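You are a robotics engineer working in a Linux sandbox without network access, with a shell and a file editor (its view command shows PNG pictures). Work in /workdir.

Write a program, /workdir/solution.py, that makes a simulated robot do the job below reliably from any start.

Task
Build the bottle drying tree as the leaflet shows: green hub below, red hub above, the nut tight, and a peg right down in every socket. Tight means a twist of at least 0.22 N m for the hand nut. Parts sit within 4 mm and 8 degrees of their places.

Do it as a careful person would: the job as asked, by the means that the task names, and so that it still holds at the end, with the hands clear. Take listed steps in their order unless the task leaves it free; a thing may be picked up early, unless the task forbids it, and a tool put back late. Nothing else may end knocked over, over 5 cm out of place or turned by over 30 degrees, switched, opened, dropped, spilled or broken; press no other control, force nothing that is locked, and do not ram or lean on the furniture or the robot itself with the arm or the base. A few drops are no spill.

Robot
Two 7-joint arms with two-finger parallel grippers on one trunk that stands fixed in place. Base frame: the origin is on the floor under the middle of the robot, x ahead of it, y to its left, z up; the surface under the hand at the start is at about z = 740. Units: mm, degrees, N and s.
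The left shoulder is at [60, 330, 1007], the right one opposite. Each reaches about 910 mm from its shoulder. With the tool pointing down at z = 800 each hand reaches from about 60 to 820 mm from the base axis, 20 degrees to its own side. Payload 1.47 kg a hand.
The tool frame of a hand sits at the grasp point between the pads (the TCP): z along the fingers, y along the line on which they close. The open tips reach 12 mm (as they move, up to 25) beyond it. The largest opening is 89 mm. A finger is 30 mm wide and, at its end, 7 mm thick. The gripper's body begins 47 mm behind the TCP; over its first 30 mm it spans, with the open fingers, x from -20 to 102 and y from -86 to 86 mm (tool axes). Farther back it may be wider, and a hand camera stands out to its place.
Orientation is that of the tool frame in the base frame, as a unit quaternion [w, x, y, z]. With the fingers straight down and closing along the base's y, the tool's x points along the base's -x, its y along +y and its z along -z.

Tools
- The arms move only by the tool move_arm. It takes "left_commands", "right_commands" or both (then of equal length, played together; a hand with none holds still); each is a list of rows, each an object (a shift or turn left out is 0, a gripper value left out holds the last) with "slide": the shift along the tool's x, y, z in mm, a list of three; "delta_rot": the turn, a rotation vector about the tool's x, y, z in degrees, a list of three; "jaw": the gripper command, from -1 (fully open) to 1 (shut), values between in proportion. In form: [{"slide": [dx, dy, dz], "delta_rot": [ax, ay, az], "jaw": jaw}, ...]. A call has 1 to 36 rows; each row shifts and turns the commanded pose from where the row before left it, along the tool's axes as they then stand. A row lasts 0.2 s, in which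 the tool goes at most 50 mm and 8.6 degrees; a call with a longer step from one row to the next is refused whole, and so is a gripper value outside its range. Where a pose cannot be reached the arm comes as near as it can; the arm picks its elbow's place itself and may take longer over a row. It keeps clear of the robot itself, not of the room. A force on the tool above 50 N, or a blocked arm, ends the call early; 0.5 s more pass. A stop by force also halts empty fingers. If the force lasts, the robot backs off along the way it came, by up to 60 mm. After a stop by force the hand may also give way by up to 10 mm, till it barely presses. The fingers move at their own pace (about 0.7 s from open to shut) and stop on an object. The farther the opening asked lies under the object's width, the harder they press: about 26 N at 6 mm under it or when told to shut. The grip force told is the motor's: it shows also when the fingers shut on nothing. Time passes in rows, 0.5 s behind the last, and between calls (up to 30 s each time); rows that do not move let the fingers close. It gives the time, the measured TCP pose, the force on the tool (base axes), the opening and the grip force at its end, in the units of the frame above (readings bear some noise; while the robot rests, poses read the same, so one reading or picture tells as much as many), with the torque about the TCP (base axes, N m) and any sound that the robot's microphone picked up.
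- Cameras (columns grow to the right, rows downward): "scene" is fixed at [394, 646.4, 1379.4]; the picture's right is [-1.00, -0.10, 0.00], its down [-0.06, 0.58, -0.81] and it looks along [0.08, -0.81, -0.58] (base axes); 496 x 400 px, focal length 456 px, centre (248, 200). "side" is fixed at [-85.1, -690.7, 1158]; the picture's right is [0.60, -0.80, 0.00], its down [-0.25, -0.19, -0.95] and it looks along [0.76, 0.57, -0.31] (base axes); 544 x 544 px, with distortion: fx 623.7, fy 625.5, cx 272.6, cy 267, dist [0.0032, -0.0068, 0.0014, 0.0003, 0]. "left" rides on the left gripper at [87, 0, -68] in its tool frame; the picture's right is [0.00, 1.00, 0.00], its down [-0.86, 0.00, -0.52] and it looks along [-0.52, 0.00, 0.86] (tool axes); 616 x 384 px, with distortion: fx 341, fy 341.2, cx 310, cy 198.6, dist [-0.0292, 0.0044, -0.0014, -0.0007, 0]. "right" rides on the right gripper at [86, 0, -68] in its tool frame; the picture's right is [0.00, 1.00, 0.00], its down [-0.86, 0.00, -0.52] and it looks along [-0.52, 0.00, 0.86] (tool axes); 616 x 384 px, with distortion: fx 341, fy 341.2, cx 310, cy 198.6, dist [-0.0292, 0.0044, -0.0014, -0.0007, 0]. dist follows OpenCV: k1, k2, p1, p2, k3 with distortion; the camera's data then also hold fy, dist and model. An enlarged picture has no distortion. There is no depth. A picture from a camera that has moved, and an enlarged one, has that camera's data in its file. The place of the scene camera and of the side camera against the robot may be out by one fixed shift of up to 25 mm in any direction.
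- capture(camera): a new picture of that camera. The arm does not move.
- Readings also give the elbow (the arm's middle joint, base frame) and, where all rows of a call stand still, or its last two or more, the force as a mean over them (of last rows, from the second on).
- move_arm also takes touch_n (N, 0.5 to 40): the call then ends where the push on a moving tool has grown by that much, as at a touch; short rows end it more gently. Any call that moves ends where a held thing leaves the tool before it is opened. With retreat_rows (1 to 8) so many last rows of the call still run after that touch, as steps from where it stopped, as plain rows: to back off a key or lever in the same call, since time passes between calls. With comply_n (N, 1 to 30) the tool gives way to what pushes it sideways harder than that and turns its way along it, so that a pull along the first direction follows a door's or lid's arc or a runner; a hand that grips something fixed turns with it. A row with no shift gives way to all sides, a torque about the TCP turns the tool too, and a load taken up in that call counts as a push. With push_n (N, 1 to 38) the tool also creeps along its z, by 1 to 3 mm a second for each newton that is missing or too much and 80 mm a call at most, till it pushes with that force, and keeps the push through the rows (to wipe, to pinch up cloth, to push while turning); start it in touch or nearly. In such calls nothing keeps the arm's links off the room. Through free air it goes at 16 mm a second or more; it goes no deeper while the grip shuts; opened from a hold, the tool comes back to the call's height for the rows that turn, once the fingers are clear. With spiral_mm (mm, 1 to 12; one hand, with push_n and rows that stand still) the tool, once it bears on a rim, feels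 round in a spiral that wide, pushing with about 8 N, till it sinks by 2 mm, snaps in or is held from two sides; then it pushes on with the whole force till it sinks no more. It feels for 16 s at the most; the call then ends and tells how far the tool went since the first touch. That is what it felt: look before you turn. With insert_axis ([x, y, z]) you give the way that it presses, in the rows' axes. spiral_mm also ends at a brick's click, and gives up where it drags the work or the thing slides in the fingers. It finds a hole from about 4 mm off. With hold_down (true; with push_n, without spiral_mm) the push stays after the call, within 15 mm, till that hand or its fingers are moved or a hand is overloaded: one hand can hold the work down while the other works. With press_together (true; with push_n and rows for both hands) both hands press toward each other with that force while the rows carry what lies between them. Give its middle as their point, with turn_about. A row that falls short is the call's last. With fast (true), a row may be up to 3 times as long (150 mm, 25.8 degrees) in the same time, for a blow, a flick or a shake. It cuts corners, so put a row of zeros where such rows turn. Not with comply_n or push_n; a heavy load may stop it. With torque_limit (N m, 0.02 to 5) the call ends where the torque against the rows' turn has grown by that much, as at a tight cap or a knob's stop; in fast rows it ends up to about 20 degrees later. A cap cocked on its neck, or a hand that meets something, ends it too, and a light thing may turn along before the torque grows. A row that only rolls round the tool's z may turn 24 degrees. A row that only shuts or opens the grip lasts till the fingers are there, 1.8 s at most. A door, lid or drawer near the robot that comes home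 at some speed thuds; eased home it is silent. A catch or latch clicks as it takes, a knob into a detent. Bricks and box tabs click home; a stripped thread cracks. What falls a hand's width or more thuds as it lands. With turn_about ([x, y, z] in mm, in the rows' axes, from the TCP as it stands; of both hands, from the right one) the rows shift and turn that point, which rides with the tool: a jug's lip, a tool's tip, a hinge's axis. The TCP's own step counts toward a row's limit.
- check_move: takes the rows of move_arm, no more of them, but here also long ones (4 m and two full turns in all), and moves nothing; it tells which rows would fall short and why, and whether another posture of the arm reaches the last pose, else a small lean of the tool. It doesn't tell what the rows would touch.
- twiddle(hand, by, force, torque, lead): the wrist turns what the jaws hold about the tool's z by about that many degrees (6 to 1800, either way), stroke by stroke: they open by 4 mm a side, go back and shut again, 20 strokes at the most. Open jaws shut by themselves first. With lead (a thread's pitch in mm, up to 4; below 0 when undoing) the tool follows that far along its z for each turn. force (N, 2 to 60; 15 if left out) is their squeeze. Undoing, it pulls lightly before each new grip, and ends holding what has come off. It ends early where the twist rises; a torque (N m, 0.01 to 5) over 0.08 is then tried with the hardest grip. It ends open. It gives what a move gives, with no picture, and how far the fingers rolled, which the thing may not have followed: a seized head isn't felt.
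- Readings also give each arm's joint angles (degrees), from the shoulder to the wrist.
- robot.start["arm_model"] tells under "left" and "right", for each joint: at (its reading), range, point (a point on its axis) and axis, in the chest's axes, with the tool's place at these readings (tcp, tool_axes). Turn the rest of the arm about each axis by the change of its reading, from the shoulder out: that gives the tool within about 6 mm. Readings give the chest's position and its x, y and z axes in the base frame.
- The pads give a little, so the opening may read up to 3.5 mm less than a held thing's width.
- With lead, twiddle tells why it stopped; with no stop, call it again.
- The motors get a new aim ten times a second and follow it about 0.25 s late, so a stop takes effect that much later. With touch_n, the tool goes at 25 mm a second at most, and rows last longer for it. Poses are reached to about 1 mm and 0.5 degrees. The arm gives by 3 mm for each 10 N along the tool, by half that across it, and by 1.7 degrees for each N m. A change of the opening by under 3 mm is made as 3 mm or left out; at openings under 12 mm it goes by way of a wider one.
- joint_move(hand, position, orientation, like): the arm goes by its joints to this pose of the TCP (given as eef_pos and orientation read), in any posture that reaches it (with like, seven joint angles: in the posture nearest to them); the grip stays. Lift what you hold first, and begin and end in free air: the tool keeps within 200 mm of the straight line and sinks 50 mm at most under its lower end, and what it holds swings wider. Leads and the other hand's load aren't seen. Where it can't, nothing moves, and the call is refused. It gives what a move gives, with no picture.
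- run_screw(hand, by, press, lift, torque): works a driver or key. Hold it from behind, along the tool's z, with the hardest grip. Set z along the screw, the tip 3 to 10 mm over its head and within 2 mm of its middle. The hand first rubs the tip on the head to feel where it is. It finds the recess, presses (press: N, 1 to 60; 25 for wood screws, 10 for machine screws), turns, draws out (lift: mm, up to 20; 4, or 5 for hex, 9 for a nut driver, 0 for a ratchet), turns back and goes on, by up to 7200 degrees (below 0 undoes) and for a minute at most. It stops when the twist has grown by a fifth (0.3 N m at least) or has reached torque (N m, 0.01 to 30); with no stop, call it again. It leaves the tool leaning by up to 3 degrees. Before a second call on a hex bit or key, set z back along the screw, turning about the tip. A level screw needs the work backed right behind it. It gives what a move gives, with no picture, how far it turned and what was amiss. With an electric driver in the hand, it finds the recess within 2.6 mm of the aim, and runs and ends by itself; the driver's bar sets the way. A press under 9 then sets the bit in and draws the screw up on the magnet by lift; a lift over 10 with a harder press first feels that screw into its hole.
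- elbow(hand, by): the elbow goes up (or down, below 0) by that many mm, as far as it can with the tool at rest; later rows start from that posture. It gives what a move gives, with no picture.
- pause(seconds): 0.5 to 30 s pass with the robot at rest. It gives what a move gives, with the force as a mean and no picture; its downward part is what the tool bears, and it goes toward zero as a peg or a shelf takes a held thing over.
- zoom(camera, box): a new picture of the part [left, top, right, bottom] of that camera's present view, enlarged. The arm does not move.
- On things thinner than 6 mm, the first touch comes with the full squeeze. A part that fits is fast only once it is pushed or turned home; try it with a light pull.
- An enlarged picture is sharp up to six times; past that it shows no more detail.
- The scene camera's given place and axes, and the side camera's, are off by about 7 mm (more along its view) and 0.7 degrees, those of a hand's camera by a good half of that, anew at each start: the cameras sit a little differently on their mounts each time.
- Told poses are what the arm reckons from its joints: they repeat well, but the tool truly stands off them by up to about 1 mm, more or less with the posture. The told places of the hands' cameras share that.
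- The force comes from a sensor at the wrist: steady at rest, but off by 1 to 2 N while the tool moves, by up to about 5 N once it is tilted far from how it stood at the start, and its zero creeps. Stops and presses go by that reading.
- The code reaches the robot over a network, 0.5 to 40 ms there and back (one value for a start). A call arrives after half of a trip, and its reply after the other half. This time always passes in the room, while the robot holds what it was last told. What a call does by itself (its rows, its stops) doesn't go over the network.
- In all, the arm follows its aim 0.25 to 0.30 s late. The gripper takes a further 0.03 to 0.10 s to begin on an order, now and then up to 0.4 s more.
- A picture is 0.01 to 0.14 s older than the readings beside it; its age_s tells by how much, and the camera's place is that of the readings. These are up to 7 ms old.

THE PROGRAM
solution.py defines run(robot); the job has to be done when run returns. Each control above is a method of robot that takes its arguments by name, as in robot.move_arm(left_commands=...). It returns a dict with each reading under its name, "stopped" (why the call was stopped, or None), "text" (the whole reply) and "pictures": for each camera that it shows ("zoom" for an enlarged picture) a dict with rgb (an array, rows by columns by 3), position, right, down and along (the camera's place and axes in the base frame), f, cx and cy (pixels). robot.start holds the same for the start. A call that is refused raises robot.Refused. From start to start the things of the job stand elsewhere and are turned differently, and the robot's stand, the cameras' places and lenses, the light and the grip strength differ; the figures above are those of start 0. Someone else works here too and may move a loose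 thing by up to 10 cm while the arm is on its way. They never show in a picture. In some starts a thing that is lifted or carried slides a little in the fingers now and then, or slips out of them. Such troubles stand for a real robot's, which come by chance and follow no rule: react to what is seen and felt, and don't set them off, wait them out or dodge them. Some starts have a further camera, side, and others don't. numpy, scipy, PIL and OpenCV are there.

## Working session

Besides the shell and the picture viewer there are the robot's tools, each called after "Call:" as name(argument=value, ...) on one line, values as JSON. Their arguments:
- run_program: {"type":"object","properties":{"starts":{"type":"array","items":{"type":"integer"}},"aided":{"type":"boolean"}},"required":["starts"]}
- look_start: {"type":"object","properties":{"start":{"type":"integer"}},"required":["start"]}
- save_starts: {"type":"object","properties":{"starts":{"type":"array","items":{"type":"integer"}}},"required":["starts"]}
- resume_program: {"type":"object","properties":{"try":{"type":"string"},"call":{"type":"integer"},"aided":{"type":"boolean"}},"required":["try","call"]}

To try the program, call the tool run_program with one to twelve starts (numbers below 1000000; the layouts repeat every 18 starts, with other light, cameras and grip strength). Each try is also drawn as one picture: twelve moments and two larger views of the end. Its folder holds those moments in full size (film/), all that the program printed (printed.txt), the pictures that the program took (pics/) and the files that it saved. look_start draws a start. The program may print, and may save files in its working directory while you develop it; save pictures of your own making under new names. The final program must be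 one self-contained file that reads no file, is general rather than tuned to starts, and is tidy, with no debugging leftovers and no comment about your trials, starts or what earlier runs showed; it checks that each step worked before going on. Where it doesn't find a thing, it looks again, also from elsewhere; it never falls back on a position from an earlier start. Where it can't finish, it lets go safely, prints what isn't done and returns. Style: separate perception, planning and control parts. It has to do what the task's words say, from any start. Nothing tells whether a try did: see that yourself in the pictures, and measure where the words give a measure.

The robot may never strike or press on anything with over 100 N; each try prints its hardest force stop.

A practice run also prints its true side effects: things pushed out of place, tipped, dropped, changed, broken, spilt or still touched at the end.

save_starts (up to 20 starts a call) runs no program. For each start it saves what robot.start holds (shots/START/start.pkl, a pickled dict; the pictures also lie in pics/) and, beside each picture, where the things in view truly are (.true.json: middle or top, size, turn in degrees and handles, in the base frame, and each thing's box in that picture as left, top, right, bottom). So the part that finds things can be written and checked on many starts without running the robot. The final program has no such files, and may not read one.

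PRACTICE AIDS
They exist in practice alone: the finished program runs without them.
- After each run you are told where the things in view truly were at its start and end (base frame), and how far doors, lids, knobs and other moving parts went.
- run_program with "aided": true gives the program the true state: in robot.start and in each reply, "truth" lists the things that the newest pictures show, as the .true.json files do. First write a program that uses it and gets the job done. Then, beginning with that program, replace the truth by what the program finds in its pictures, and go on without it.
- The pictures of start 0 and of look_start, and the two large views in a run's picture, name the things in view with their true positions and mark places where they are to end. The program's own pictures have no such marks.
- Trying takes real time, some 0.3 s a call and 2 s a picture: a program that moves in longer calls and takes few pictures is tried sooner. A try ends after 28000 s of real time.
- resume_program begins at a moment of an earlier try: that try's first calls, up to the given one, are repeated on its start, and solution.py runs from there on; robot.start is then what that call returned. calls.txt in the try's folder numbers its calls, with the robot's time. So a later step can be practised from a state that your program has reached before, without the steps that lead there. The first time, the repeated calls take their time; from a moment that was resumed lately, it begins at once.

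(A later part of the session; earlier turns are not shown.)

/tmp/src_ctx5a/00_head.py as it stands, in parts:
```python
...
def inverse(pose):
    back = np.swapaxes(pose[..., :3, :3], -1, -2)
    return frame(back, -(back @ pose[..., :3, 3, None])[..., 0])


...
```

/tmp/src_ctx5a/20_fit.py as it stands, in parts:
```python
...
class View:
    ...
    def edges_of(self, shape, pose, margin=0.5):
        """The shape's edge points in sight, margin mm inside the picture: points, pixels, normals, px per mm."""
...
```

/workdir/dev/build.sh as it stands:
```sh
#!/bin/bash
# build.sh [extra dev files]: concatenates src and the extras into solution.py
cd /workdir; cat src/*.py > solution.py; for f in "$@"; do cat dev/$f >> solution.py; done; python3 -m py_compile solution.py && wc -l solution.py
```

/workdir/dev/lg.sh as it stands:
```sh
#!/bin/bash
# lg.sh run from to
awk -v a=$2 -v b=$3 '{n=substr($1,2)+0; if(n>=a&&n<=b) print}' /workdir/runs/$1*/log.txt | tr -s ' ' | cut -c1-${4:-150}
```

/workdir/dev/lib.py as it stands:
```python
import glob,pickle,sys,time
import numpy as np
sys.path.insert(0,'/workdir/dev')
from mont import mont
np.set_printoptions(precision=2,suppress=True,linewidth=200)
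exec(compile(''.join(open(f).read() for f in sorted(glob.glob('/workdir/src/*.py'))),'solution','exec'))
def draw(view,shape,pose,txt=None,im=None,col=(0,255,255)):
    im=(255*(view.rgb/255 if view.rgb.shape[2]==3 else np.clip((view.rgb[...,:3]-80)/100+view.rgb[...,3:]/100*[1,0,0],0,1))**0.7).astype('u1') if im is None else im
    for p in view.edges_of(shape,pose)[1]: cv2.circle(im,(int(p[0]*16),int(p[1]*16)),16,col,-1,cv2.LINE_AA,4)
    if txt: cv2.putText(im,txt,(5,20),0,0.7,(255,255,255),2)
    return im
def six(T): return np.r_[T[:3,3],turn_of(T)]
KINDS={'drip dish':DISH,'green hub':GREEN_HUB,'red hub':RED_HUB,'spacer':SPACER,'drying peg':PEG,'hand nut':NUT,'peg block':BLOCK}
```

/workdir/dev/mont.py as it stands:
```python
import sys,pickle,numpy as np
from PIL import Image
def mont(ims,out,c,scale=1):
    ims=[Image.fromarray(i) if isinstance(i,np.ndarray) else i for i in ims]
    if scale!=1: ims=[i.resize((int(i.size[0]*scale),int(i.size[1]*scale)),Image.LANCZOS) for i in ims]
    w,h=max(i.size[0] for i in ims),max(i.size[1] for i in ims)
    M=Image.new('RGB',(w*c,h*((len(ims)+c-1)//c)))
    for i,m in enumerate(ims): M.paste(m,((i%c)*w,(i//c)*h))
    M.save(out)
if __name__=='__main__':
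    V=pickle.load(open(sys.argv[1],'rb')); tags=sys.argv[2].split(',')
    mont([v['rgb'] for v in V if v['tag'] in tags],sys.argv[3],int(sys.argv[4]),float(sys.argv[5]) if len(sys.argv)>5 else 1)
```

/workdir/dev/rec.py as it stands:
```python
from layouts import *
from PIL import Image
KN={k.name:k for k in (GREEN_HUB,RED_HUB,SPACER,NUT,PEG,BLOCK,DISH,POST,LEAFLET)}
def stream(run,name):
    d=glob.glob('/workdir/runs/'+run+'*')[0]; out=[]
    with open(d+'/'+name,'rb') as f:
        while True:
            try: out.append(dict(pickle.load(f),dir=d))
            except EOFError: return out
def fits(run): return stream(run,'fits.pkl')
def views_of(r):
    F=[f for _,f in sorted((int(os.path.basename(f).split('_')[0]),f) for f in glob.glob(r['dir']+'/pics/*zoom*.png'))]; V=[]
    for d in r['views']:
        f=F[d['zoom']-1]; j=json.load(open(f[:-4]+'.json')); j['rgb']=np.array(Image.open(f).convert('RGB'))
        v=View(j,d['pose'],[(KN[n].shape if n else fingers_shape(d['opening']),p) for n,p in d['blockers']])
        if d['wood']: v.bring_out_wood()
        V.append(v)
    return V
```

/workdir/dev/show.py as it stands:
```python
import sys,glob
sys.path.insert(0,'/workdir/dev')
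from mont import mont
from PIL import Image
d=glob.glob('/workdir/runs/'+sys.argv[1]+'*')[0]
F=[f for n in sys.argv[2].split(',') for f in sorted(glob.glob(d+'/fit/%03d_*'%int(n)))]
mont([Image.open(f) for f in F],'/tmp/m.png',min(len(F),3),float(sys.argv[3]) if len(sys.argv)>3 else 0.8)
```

```bash
cd /workdir; cat dev/drops.py; cat dev/mock.py dev/mock2.py; for r in runs/01[4-9]* runs/02*; do grep -H -E "slipped|not in the fingers|shut to|left the" $r/printed.txt; done
```

```text
from rec import *
def drops(s):
    d=pickle.load(open(f'/workdir/runs/016_start{s}/drops.pkl','rb'))
    for v in d['views']:
        w=View.__new__(View); w.f,w.centre,w.rgb,w.pose=v['f'],v['centre'],v['rgb'],v['pose']; w.size=np.array(w.rgb.shape[1::-1])
        w.blockers=[(fingers_shape(v['opening']),v['tool'])]+[(KN[n].shape,p) for n,p,a in d['things'] if not a]
        v['view']=w
    return d
SS=[0,1,2,4,5,7,8,9,10,12]
"""Kinematic dry run: no pictures, no contact; checks that the planning always finds a way."""
from layouts import *
import lib
class Refused(Exception): pass
class Mock:
    Refused=Refused
    def __init__(self,s):
        self.start=pickle.load(open(f'/workdir/shots/{s}/start.pkl','rb'))
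        self.things,self.kin=layout(s)
        self.j={a:np.array(self.start[a+'_joint angles'],float) for a in self.kin}; self.op={a:88.8 for a in self.kin}; self.n=0
    def tool(self,a): return self.kin[a].forward(self.j[a])[0][0]
    def reply(self,stopped=None,**k):
        self.n+=1; r=dict(stopped=stopped,**k)
        for a in self.kin:
            T=self.tool(a); r.update({a+'_eef_pos':T[:3,3],a+'_orientation':np.roll(Rotation.from_matrix(T[:3,:3]).as_quat(),1),a+'_joint angles':self.j[a],a+'_opening':self.op[a],a+'_finger_force':26,a+'_mean force':[0,0,0],a+'_moment':[0,0,0]})
        return r
    def pause(self,seconds): return self.reply()
    def capture(self,camera): return self.reply(pictures=self.start['pictures'])
    def joint_move(self,hand,position,orientation,like): self.j[hand]=np.array(like); return self.reply()
    def twiddle(self,**k): return self.reply('tight')
    def move_arm(self,touch_n=None,**k):
        (key,rows),=k.items(); a=key.split('_')[0]; T=self.tool(a)
        for r in rows:
            if 'jaw' in r: self.op[a]=(1-r['jaw'])/2*89 if r['jaw']<1 else (self.op[a]-18 if self.op[a]<70 else 0)
            T=T@shift(r.get('slide',[0,0,0]))@turn(r.get('delta_rot',[0,0,0]))
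            j,ok=self.kin[a].solve(T[None],self.j[a][None],100); self.j[a]=j[0]
            if not ok[0] and length(self.tool(a)[:3,3]-T[:3,3])>3: print('   row short by',length(self.tool(a)[:3,3]-T[:3,3]),j)
        return self.reply()
rng=np.random.default_rng(0)
def noise(*s): return nudge(rng.normal(size=6)*s)
Arm.holds=lambda self,part:True
Arm.tighten=lambda self,t,p:t
Scout.close_up=lambda *a:None
Scout.pinpoint=lambda *a:None
def _survey(self):
    if not self.bench.things:
        for _ in itertools.islice(self.crew.lookouts(),4): pass
        self.bench.things=self.crew.arms[0].link.robot.things
        self.bench.outline=np.float32([[[170,-700]],[[1100,-700]],[[1100,700]],[[170,700]]])
        d=self.bench.one(DISH); self.bench.things.append(Thing(POST,shift(SHOULDER_Z*Z),d))
    self.crew.stand_back()
Scout.survey=_survey
Scout.calibrate=lambda self,arm:self.calibrated.add(arm)
Scout.sight=lambda self,arm,thing,reach=20:thing.pose
def _confirm(self,arm,part,within=8):
    if within>5: part.put(part.pose@noise(.3,.3,.1,*(2*[.7*(part.kind is PEG and not part.tumbled)]),.5),part.holder)
Scout.confirm=_confirm
def _tb(self,arm,part,landmark=None):
    L=self.crew.leeway(arm); LEE.append(length((L[0]-L[1])[:3,3]))
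    for t in L: arm.feel_to(t)
    part.local=part.local@noise(.3,.3,.5,.3,.3,.5)
Scout.take_bearings=_tb; LEE=[]
def _hi(self,part,seat,tries=3,expected=0.0):
    for arm in self.crew.viewpoints(place(seat.pose,0.8*part.kind.height*Z),tries*[200],[25,45,65],across=seat.pose[:3,2]):
        return 2.5*(part.kind is PEG and PRESS)
Scout.height_in=_hi; PRESS=True
def _feed(self,arm,part,seat,height,idle,limit,step=1):
    arm.line_to(shift((max(height,0)-seat.height_of(part))*seat.pose[:3,2])@arm.pose); return seat.height_of(part)
Fitter.feed=_feed
_ph=Fitter.press_home
def _p(self,peg,seat): _ph(self,peg,seat); return 0
Fitter.press_home=_p
def tilt(h): return round(np.degrees(np.arctan2(h[2,0],-h[2,2])))
_pick=Fitter.pick; PICKS=[]
def _pk(self,e,lift=LIFT): PICKS.append('%s%d:%.1f'%(e.arm.side[0],tilt(e.hold),e.cost)); return _pick(self,e,lift)
Fitter.pick=_pk
_enter=Crew.enter
def _e(self,arm,routes,opening,extra_cost=0.0):
    try: return _enter(self,arm,routes,opening,extra_cost)
    except NoWay:
        print('   enter failed in',sys._getframe(1).f_code.co_name,arm.side,'feasible',np.isfinite(self.rate(arm,routes,opening)[0]).sum(),'of',len(routes),'now clear %.1f'%self.obstacles(arm).clearance(arm.kinematics,arm.joints,arm.opening,self.load(arm))[0]); raise
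Crew.enter=_e
if __name__=='__main__':
    for s in map(int,sys.argv[1:]):
        t=time.process_time(); r=Mock(s); PICKS.clear(); LEE.clear(); run(r); print(s,'calls',r.n,'cpu %.0f'%(time.process_time()-t),*PICKS,'min leeway %.0f'%min(LEE),flush=True)
"""Dry run of taking up fallen parts: recorded poses, turned about the dish, in other layouts."""
from mock import *
import mock,io,contextlib
mock.PRESS=False
C=pickle.load(open('/workdir/data/fallen.pkl','rb'))
def trial(i,rep):
    rng=np.random.default_rng([i,rep]); name,rel=C[i]; kind=next(k for k in FITTING_GRIPS if k.name==name)
    while True:
        s=int(rng.integers(18)); r=Mock(s); job=Job(r); job.take_stock(); b=job.bench; dish=b.one(DISH)
        pose=dish.pose@spin(Z,rng.uniform(0,360))@rel; part=b.all(kind)[0]
        if b.inset(pose[:3,3])>60 and (distances(part.balls(pose)[:,:3],b.balls([part,dish,b.one(POST)]))>15).all(): break
    for k in (GREEN_HUB,SPACER,RED_HUB,NUT):
        if k is kind: break
        p=b.one(k); p.local,p.holder=b.seat_on_post(k).local,dish; job.done.append(p)
    if kind is PEG:
        for p,seat in zip(b.all(PEG)[1:rng.integers(8)+1],b.seats_for_pegs(b.one(GREEN_HUB))+b.seats_for_pegs(b.one(RED_HUB))):
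            p.local,p.holder=seat.local,seat.holder; job.done.append(p)
    b.regain(part,pose); PICKS.clear(); t=time.process_time(); m=part.middle; _,action,k=job.steps()[len(job.done)]
    try:
        with contextlib.redirect_stdout(io.StringIO()): action(k)
        res='ok'
    except Setback as e: res='FAIL '+str(e)
    print(i,rep,name,'L%d'%s,'r %.0f az %.0f z %.0f tilt %.0f'%(length((m-dish.pose[:3,3])[:2]),np.degrees(np.arctan2(*(m-dish.pose[:3,3])[1::-1])),m[2]-740,angle_between(pose[:3,2],Z)),'cpu %.0f'%(time.process_time()-t),*PICKS,res,flush=True)
if __name__=='__main__':
    for rep in map(int,sys.argv[1].split(',')):
        for i in map(int,sys.argv[2].split(',')) if len(sys.argv)>2 else range(len(C)): trial(i,rep)
runs/015_start21/printed.txt:Setback with the green hub on the post: stopped in row 9 (left hand): the held thing left the tool; the commanded pose is now the measured one
runs/015_start21/printed.txt:Setback with the green hub on the post: the left arm was stopped: stopped (left hand): the held thing left the tool; the commanded pose is now the measured one
runs/016_start7/printed.txt:setback the right arm was stopped: stopped (right hand): the held thing left the tool; the commanded pose is now the measured one
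runs/020_start41/printed.txt:Setback with the green hub on the post: the right arm was stopped: stopped (right hand): the held thing left the tool; the commanded pose is now the measured one
runs/020_start41/printed.txt:Setback with peg 3 in the green hub: the right arm was stopped: stopped (right hand): the held thing left the tool; the commanded pose is now the measured one
runs/020_start43/printed.txt:Setback with peg 4 in the green hub: the peg is not in the fingers as it was gripped
runs/020_start43/printed.txt:Setback with peg 4 in the green hub: the peg is not in the fingers as it was gripped
runs/020_start43/printed.txt:Setback on leaving: the peg is not in the fingers as it was gripped
runs/020_start45/printed.txt:Setback with the green hub on the post: stopped in row 9 (right hand): the held thing left the tool; the commanded pose is now the measured one
```

```bash
cd /workdir; for r in 020_start41 020_start45; do echo == $r; cat runs/$r/printed.txt; grep -n -B8 -A1 "SETBACK" runs/$r/log.txt | tr -s ' ' | cut -c1-150; grep -E "regain|> lose" runs/$r/log.txt; done
```

```text
== 020_start41
Setback with the green hub on the post: the post is not where it was
Setback with the green hub on the post: the right arm was stopped: stopped (right hand): the held thing left the tool; the commanded pose is now the measured one
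The nut took a twist of 0.38 N m.
Setback with peg 3 in the green hub: the right arm was stopped: stopped (right hand): the held thing left the tool; the commanded pose is now the measured one
The drying tree is built.
39-[122] fit 29 green hub sup 0.96 at [392.82 34.98 740.04] yaw -40.4 op 49.9 d [-0.6 0.67 0.04 -0. -0.01 0.19]
40-[125] fit 30 green hub sup 0.91 at [392.7 34.64 740.05] yaw -40.6 op 49.9 d [ 0.13 -0.33 0.01 -0. -0.01 -0.16]
41-[128] fit 31 green hub sup 0.92 at [392.58 34.94 740.02] yaw -40.3 op 49.9 d [-0.28 0.15 -0.03 -0. -0.01 0.25]
42-[130] > slide_on right green hub[393. 34. 799.] green hub[595. -83. 774.]
43-[134] > take_bearings right green hub[595. -83. 965.] post[595. -83. 932.]
44-[142] fit 32 green hub sup 0.94 at [42.92 -0.32 49.09] yaw 179.8 op 31.9 d [ 0.26 -0.16 0.26 -0.58 0.42 -0.17]
45-[142] fit 33 green hub sup 0.95 at [42.89 -0.32 49.09] yaw 179.8 op 31.9 d [ 0.27 -0.11 0.29 -0.66 0.42 -0.18]
46-[142] fit 34 post sup 0.13 at [596.14 -83.15 932.58] yaw 29.1 op 31.9 d [ 0.8 -0.62 0.08 0. 0. -0.42]
47:[142] SETBACK the post is not where it was
48-[145] > survey 
49-[147] stop: joint_move stopped (right hand): the held thing left the tool; the commanded pose is now the measured one
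50-[147] SOUND heard thud
51:[147] SETBACK the right arm was stopped: stopped (right hand): the held thing left the tool; the commanded pose is now the measured one
52-[148] > lose green hub[ 411. -445. 1114.]
--
238-[908] > inspect green hub[ 578. -177. 774.]
239-[918] fit 94 green hub sup 0.88 at [ 577.52 -175.58 773.84] yaw -64.6 op 28.7 d [-1.15 0.45 0.06 0.01 0.01 -0.01]
240-[924] > pick errand(0.91 right peg[ 553. -474. 745.] tilt -15 to peg[ 571. -194. 788.]) 60.00
241-[928] fit 95 peg sup 0.94 at [ 552.49 -473.52 745. ] yaw 30.2 op 29.6 d [-0.11 0.63 0. -0.04 -0.17 -0. ]
242-[931] fit 96 peg sup 0.95 at [ 552.39 -473.52 744.99] yaw 30.2 op 29.6 d [-0.08 0.06 -0.01 -0.07 0.2 0. ]
243-[934] fit 97 peg sup 1.00 at [ 552.39 -473.62 745.01] yaw 30.2 op 29.6 d [-0.05 -0.09 0.02 0.09 0.28 -0. ]
244-[936] > plug_in right peg[ 552. -474. 805.] peg[ 571. -194. 788.]
245-[937] stop: joint_move stopped (right hand): the held thing left the tool; the commanded pose is now the measured one
246:[937] SETBACK the right arm was stopped: stopped (right hand): the held thing left the tool; the commanded pose is now the measured one
247-[938] > lose peg[ 578. -407. 793.]
[148] > lose  green hub[ 411. -445. 1114.]
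[148] > lose  green hub[ 411. -445. 1114.]
[165] > lose  green hub[ 411. -445. 1114.]
[187] > regain  green hub[ 411. -445. 1114.] [ 403.75 -793.26  754.21   35.59   49.76  -65.09]
[938] > lose  peg[ 578. -407.  793.]
[938] > lose  peg[ 578. -407.  793.]
[953] > lose  peg[ 578. -407.  793.]
[977] > regain  peg[ 578. -407.  793.] [ 497.   -319.31  746.19   33.79   87.14  -46.5 ]
== 020_start45
Setback with the green hub on the post: stopped in row 9 (right hand): the held thing left the tool; the commanded pose is now the measured one
The nut took a twist of 0.38 N m.
Setback with peg 1 in the red hub: the red hub is not where it was
Setback with peg 1 in the red hub: the red hub is not where it was
The drying tree is built.
36-[112] fit 28 dish sup 0.81 at [639.44 79.26 740.27] yaw 0.0 op 88.8 d [-2.11 0.6 0.27 -0.01 -0.02 -0. ]
37-[116] > inspect_tree 
38-[120] fit 29 post sup 0.93 at [639.62 79.64 932.52] yaw -2.0 op 88.8 d [ 0.18 0.37 0.02 -0. 0.01 -1.95]
39-[123] > pick errand(1.11 right green hub[ 421. -109. 740.] tilt -48 to green hub[640. 80. 774.]) 60.00
40-[129] fit 30 green hub sup 1.00 at [ 421.12 -108.68 740.03] yaw -157.7 op 50.0 d [-0.51 -0.02 0.03 0. -0.01 -0.09]
41-[132] fit 31 green hub sup 0.99 at [ 421.1 -108.7 739.97] yaw -157.7 op 50.0 d [ 0.02 0.01 -0.06 0. -0.01 0. ]
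42-[135] fit 32 green hub sup 0.96 at [ 421.14 -108.73 739.99] yaw -157.6 op 50.0 d [-0.03 0.05 0.02 0. -0.01 0.03]
43-[137] stop: move_arm stopped in row 9 (right hand): the held thing left the tool; the commanded pose is now the measured one
44:[137] SETBACK stopped in row 9 (right hand): the held thing left the tool; the commanded pose is now the measured one
45-[137] > lose green hub[ 421. -108. 780.]
--
268-[1034] fit 117 peg sup 0.97 at [439.01 291.25 744.99] yaw 41.0 op 29.3 d [-0.02 0.46 -0.01 -0.1 0.03 0. ]
269-[1037] fit 118 peg sup 0.98 at [438.98 291.37 744.99] yaw 41.0 op 29.3 d [ 0.06 0.11 -0. 0.04 -0.09 -0. ]
270-[1040] fit 119 peg sup 0.99 at [439.18 291.57 745.02] yaw 41.0 op 29.3 d [ 0.28 0.02 0.04 -0.01 -0.16 -0. ]
271-[1042] > plug_in left peg[439. 291. 804.] peg[659. 79. 888.]
272-[1047] > take_bearings left peg[689. 76. 922.] red hub[640. 80. 874.]
273-[1055] fit 120 peg sup 0.86 at [-89.23 -1.43 51.26] yaw 179.5 op 10.8 d [-0.17 -0.36 -0.25 0.45 0.85 0. ]
274-[1055] fit 121 peg sup 0.97 at [-87.79 -0.04 55.78] yaw 179.6 op 10.8 d [ 0.08 0.68 -0.9 2.59 0.19 0. ]
275-[1055] fit 122 red hub sup 0.00 at [639.79 80.1 873.97] yaw -4.3 op 10.8 d [0. 0. 0. 0. 0. 0.]
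276:[1055] SETBACK the red hub is not where it was
277-[1058] > survey 
--
282-[1072] fit 126 red hub sup 0.96 at [640.24 79.05 873.72] yaw -4.2 op 88.3 d [ 0.32 -0.43 -0.1 -0.01 -0. 0.08]
283-[1072] > inspect red hub[640. 79. 874.]
284-[1080] fit 127 red hub sup 0.99 at [640.38 79.14 874. ] yaw -4.4 op 88.3 d [ 0.13 0.12 0.18 0.01 -0. -0.17]
285-[1084] > plug_in left peg[ 409. 399. 1078.] peg[660. 78. 888.]
286-[1087] > take_bearings left peg[689. 76. 922.] red hub[640. 79. 874.]
287-[1095] fit 128 peg sup 0.85 at [-89.33 -3.05 50.89] yaw 179.6 op 10.8 d [-0.3 -0.75 0.04 0.22 0.77 0. ]
288-[1095] fit 129 peg sup 0.96 at [-86.48 -0.06 59.14] yaw 179.7 op 10.8 d [ 0.26 1.12 -1.1 4.19 -0.65 -0. ]
289-[1095] fit 130 red hub sup 0.00 at [640.38 79.14 874. ] yaw -4.4 op 10.8 d [0. 0. 0. 0. 0. 0.]
290:[1095] SETBACK the red hub is not where it was
291-[1098] > survey 
[137] > lose  green hub[ 421. -108.  780.]
[139] > lose  green hub[ 421. -108.  780.]
[159] > lose  green hub[ 421. -108.  780.]
[177] > regain  green hub[ 421. -108.  780.] [ 432.77 -114.01  739.98   -0.06   -0.05   30.85]
```

```bash
cd /workdir; dev/build.sh; cat dev/lib.py | head -20; cat > /tmp/q3.py <<'E'
import sys; sys.path.insert(0,'/workdir/dev')
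from rec import *
out=[]
for d in sorted(glob.glob('/workdir/runs/020*')):
    run=os.path.basename(d)
    for r in fits(run):
        if r['how']=='fit' and r['span'][0]==6 and r['span'][5]==6:
            n=[len(v.edges_of(KN[r['name']].shape,r['guess'])[0]) for v in views_of(r)]
            out.append((sum(n),run[-2:],r['n'],r['name'],n,round(r['sup'],2),six(inverse(r['guess'])@r['pose'])[[0,1,2,5]].round(1)))
out.sort(key=lambda x:x[0])
for o in out[:22]: print(*o)
print()
for o in sorted(out,key=lambda x:x[5])[:22]: print(*o)
E
OMP_NUM_THREADS=1 python3 /tmp/q3.py
```

```text
2046 solution.py
import glob,pickle,sys,time
import numpy as np
sys.path.insert(0,'/workdir/dev')
from mont import mont
np.set_printoptions(precision=2,suppress=True,linewidth=200)
exec(compile(''.join(open(f).read() for f in sorted(glob.glob('/workdir/src/*.py'))),'solution','exec'))
def draw(view,shape,pose,txt=None,im=None,col=(0,255,255)):
    im=(255*(view.rgb/255 if view.rgb.shape[2]==3 else np.clip((view.rgb[...,:3]-80)/100+view.rgb[...,3:]/100*[1,0,0],0,1))**0.7).astype('u1') if im is None else im
    for p in view.edges_of(shape,pose)[1]: cv2.circle(im,(int(p[0]*16),int(p[1]*16)),16,col,-1,cv2.LINE_AA,4)
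    if txt: cv2.putText(im,txt,(5,20),0,0.7,(255,255,255),2)
    return im
def six(T): return np.r_[T[:3,3],turn_of(T)]
KINDS={'drip dish':DISH,'green hub':GREEN_HUB,'red hub':RED_HUB,'spacer':SPACER,'drying peg':PEG,'hand nut':NUT,'peg block':BLOCK}
6 21 124 red hub [3, 3] 0.0 [0. 0. 0. 0.]
7 21 116 red hub [4, 3] 0.0 [0. 0. 0. 0.]
10 45 122 red hub [2, 8] 0.0 [0. 0. 0. 0.]
10 45 130 red hub [7, 3] 0.0 [0. 0. 0. 0.]
15 21 138 red hub [2, 13] 0.92 [ 0.  -0.5  0.   0.1]
19 52 102 red hub [17, 2] 0.89 [ 0.5 -0.3  0.  -0. ]
20 38 107 red hub [18, 2] 0.72 [ 0.2 -0.4  0.  -0.1]
29 41 131 red hub [19, 10] 0.89 [-1.   0.4  0.  -0.4]
48 45 144 red hub [9, 39] 0.95 [ 0.4  0.1 -0.  -0. ]
120 21 132 block [67, 53] 0.93 [-0.3  0.8  0.5 -0. ]
138 37 33 post [69, 69] 0.91 [-0.7  0.3  0.4  1.4]
140 38 33 post [72, 68] 0.94 [ 0.  -0.6 -0.1 -0.2]
141 43 84 green hub [98, 43] 0.88 [ 0.3  0.4  0.1 -0.4]
148 41 49 post [75, 73] 0.88 [-0.4  0.5  0.5  0.6]
149 45 138 block [57, 92] 0.88 [-0.7  0.  -0.  -0.1]
149 52 33 post [75, 74] 0.95 [ 0.5 -0.3 -0.   1.1]
150 41 34 post [76, 74] 0.13 [ 0.8 -0.6  0.1 -0.4]
155 36 33 post [77, 78] 0.9 [-0.4 -0.8  0.2  0.6]
158 41 122 green hub [64, 94] 0.93 [-0.2  0.1 -0.1  0. ]
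166 52 84 green hub [76, 90] 0.95 [-0.1  0.8 -0.4 -0. ]
169 52 75 green hub [64, 105] 0.91 [-0.3  0.   0.3  0.4]
170 21 33 post [85, 85] 0.91 [-0.3  0.7  0.7  0.7]

6 21 124 red hub [3, 3] 0.0 [0. 0. 0. 0.]
7 21 116 red hub [4, 3] 0.0 [0. 0. 0. 0.]
10 45 122 red hub [2, 8] 0.0 [0. 0. 0. 0.]
10 45 130 red hub [7, 3] 0.0 [0. 0. 0. 0.]
150 41 34 post [76, 74] 0.13 [ 0.8 -0.6  0.1 -0.4]
311 43 93 green hub [162, 149] 0.63 [-0.3  0.2  0.3  0. ]
20 38 107 red hub [18, 2] 0.72 [ 0.2 -0.4  0.  -0.1]
302 43 101 green hub [156, 146] 0.75 [-0.9  1.1  0.6 -0.4]
323 37 93 green hub [163, 160] 0.75 [ 0.6  0.1 -0.2 -0.3]
357 21 83 green hub [175, 182] 0.75 [0.6 0.3 0.1 0.4]
365 37 111 red hub [184, 181] 0.75 [-0.2 -0.2  0.3  0.1]
366 21 150 red hub [182, 184] 0.76 [0.  0.  0.5 0.3]
175 21 89 green hub [67, 108] 0.81 [-0.   0.1  0.1 -0.7]
177 43 50 post [89, 88] 0.81 [ 0.7 -1.1  0.2  1.5]
197 37 49 post [98, 99] 0.81 [ 1.  -0.3  0.  -0.9]
364 41 85 green hub [183, 181] 0.81 [-1.   0.2  0.3 -0.6]
287 38 98 green hub [146, 141] 0.82 [ 0.5  0.4  0.5 -0. ]
312 21 147 red hub [157, 155] 0.82 [ 0.6  0.3  0.7 -0.3]
359 41 152 red hub [189, 170] 0.82 [-0.   0.2  0.3 -0.3]
366 36 78 green hub [185, 181] 0.83 [-0.1 -0.4 -0.1 -0.3]
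392 21 129 red hub [208, 184] 0.83 [ 0.3 -0.1  0.4  0.1]
178 37 66 green hub [54, 124] 0.84 [-0.5 -0.8  0.2  0.7]
```

```bash
cd /workdir; python3 dev/show.py 020_start43 93,101 1.0; cp /tmp/m.png /tmp/m1.png; python3 dev/show.py 020_start52 107,108,109 0.9; dev/lg.sh 020_start52 1100 1125; dev/lg.sh 020_start43 20 80
```

```text
[1101] fit 104 red hub sup 0.97 at [599.3 -30.21 874.01] yaw -90.3 op 28.7 d [ 0.44 0.28 0. -0. 0. 0.07]
[1101] > inspect red hub[599. -30. 874.]
[1108] fit 105 red hub sup 0.98 at [599.25 -29.88 874.2 ] yaw -90.5 op 28.7 d [-0.33 -0.04 0.12 0.01 -0. -0.17]
[1113] > pick errand(1.04 left peg[734. 240. 745.] tilt 15 to peg[599. -10. 889.]) 60.00
[1118] fit 106 peg sup 0.63 at [733.88 240.03 745.02] yaw -137.1 op 28.7 d [ 0.03 -0.55 0.02 1.24 0.34 -0. ]
[1121] fit 107 peg sup 0.59 at [733.37 240.57 745.01] yaw -137.1 op 28.7 d [ 0.01 -0.74 0.01 -0.33 -0.12 -0. ]
[1121] SETBACK the peg is not where it was
[1121] > lose peg[734. 240. 745.]
[1123] > survey 
[1123] > lose peg[734. 240. 745.]
[20] fit 5 block sup 0.84 at [ 501.85 -422.89 743.4 ] yaw -87.7 op 88.8 d [ -2.28 0.57 3.4 0.46 -0.19 -87.7 ]
[21] fit 6 red hub sup 0.94 at [ 426.51 -245.76 745.07] yaw 23.6 op 88.8 d [-2.15 -1.31 5.07 0.11 0.13 23.64]
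[22] fit 7 nut sup 0.92 at [ 537.53 -267.03 744.25] yaw -25.9 op 88.8 d [ -2.47 0.97 4.25 0.58 -0.56 -25.88]
[42] > calibrate left
[46] fit 8 green hub sup 0.94 at [422.96 255.7 733.99] yaw -41.1 op 88.8 d [ 3.12 0.78 -6.01 0.46 0.27 -0.11]
[49] fit 9 green hub sup 0.97 at [418.74 257.98 735.29] yaw -41.0 op 88.8 d [-1.56 -0.27 -4.71 -0.32 -0.29 -0.09]
[55] fit 10 green hub sup 0.93 at [417.64 256.71 735.04] yaw -41.1 op 88.8 d [-1.55 -1.95 -4.96 -0.4 0.23 -0.17]
[60] fit 11 green hub sup 0.97 at [420.45 254.24 734.64] yaw -40.9 op 88.8 d [ 2.19 -1.97 -5.36 0.34 -0.26 -0.01]
[63] fit 12 green hub sup 0.96 at [422.3 257.49 734.56] yaw -41.1 op 88.8 d [ 1.46 1.7 -5.44 0.07 0.47 -0.13]
[67] fit 13 green hub sup 0.92 at [418.5 253.28 734.93] yaw -41.1 op 88.8 d [ 1.34 -3.97 -5.07 -0.4 -0.28 -0.15]
[67] > solve_mount 
[67] < solve_mount [-1.92 1.22 -4.98 -0.44 -0.05 0.12] 0.31
[67] > calibrate right
[74] fit 14 red hub sup 0.93 at [ 436.27 -255.53 745.52] yaw 23.7 op 88.8 d [ 5.02 -12.87 5.52 -0.21 0.23 0.03]
[77] fit 15 red hub sup 0.14 at [ 443.4 -248.01 759.19] yaw 4.4 op 88.8 d [ 14.56 -8.84 19.19 -0.45 0.51 -19.27]
[77] SETBACK the red hub is not where it was
[77] > survey 
```

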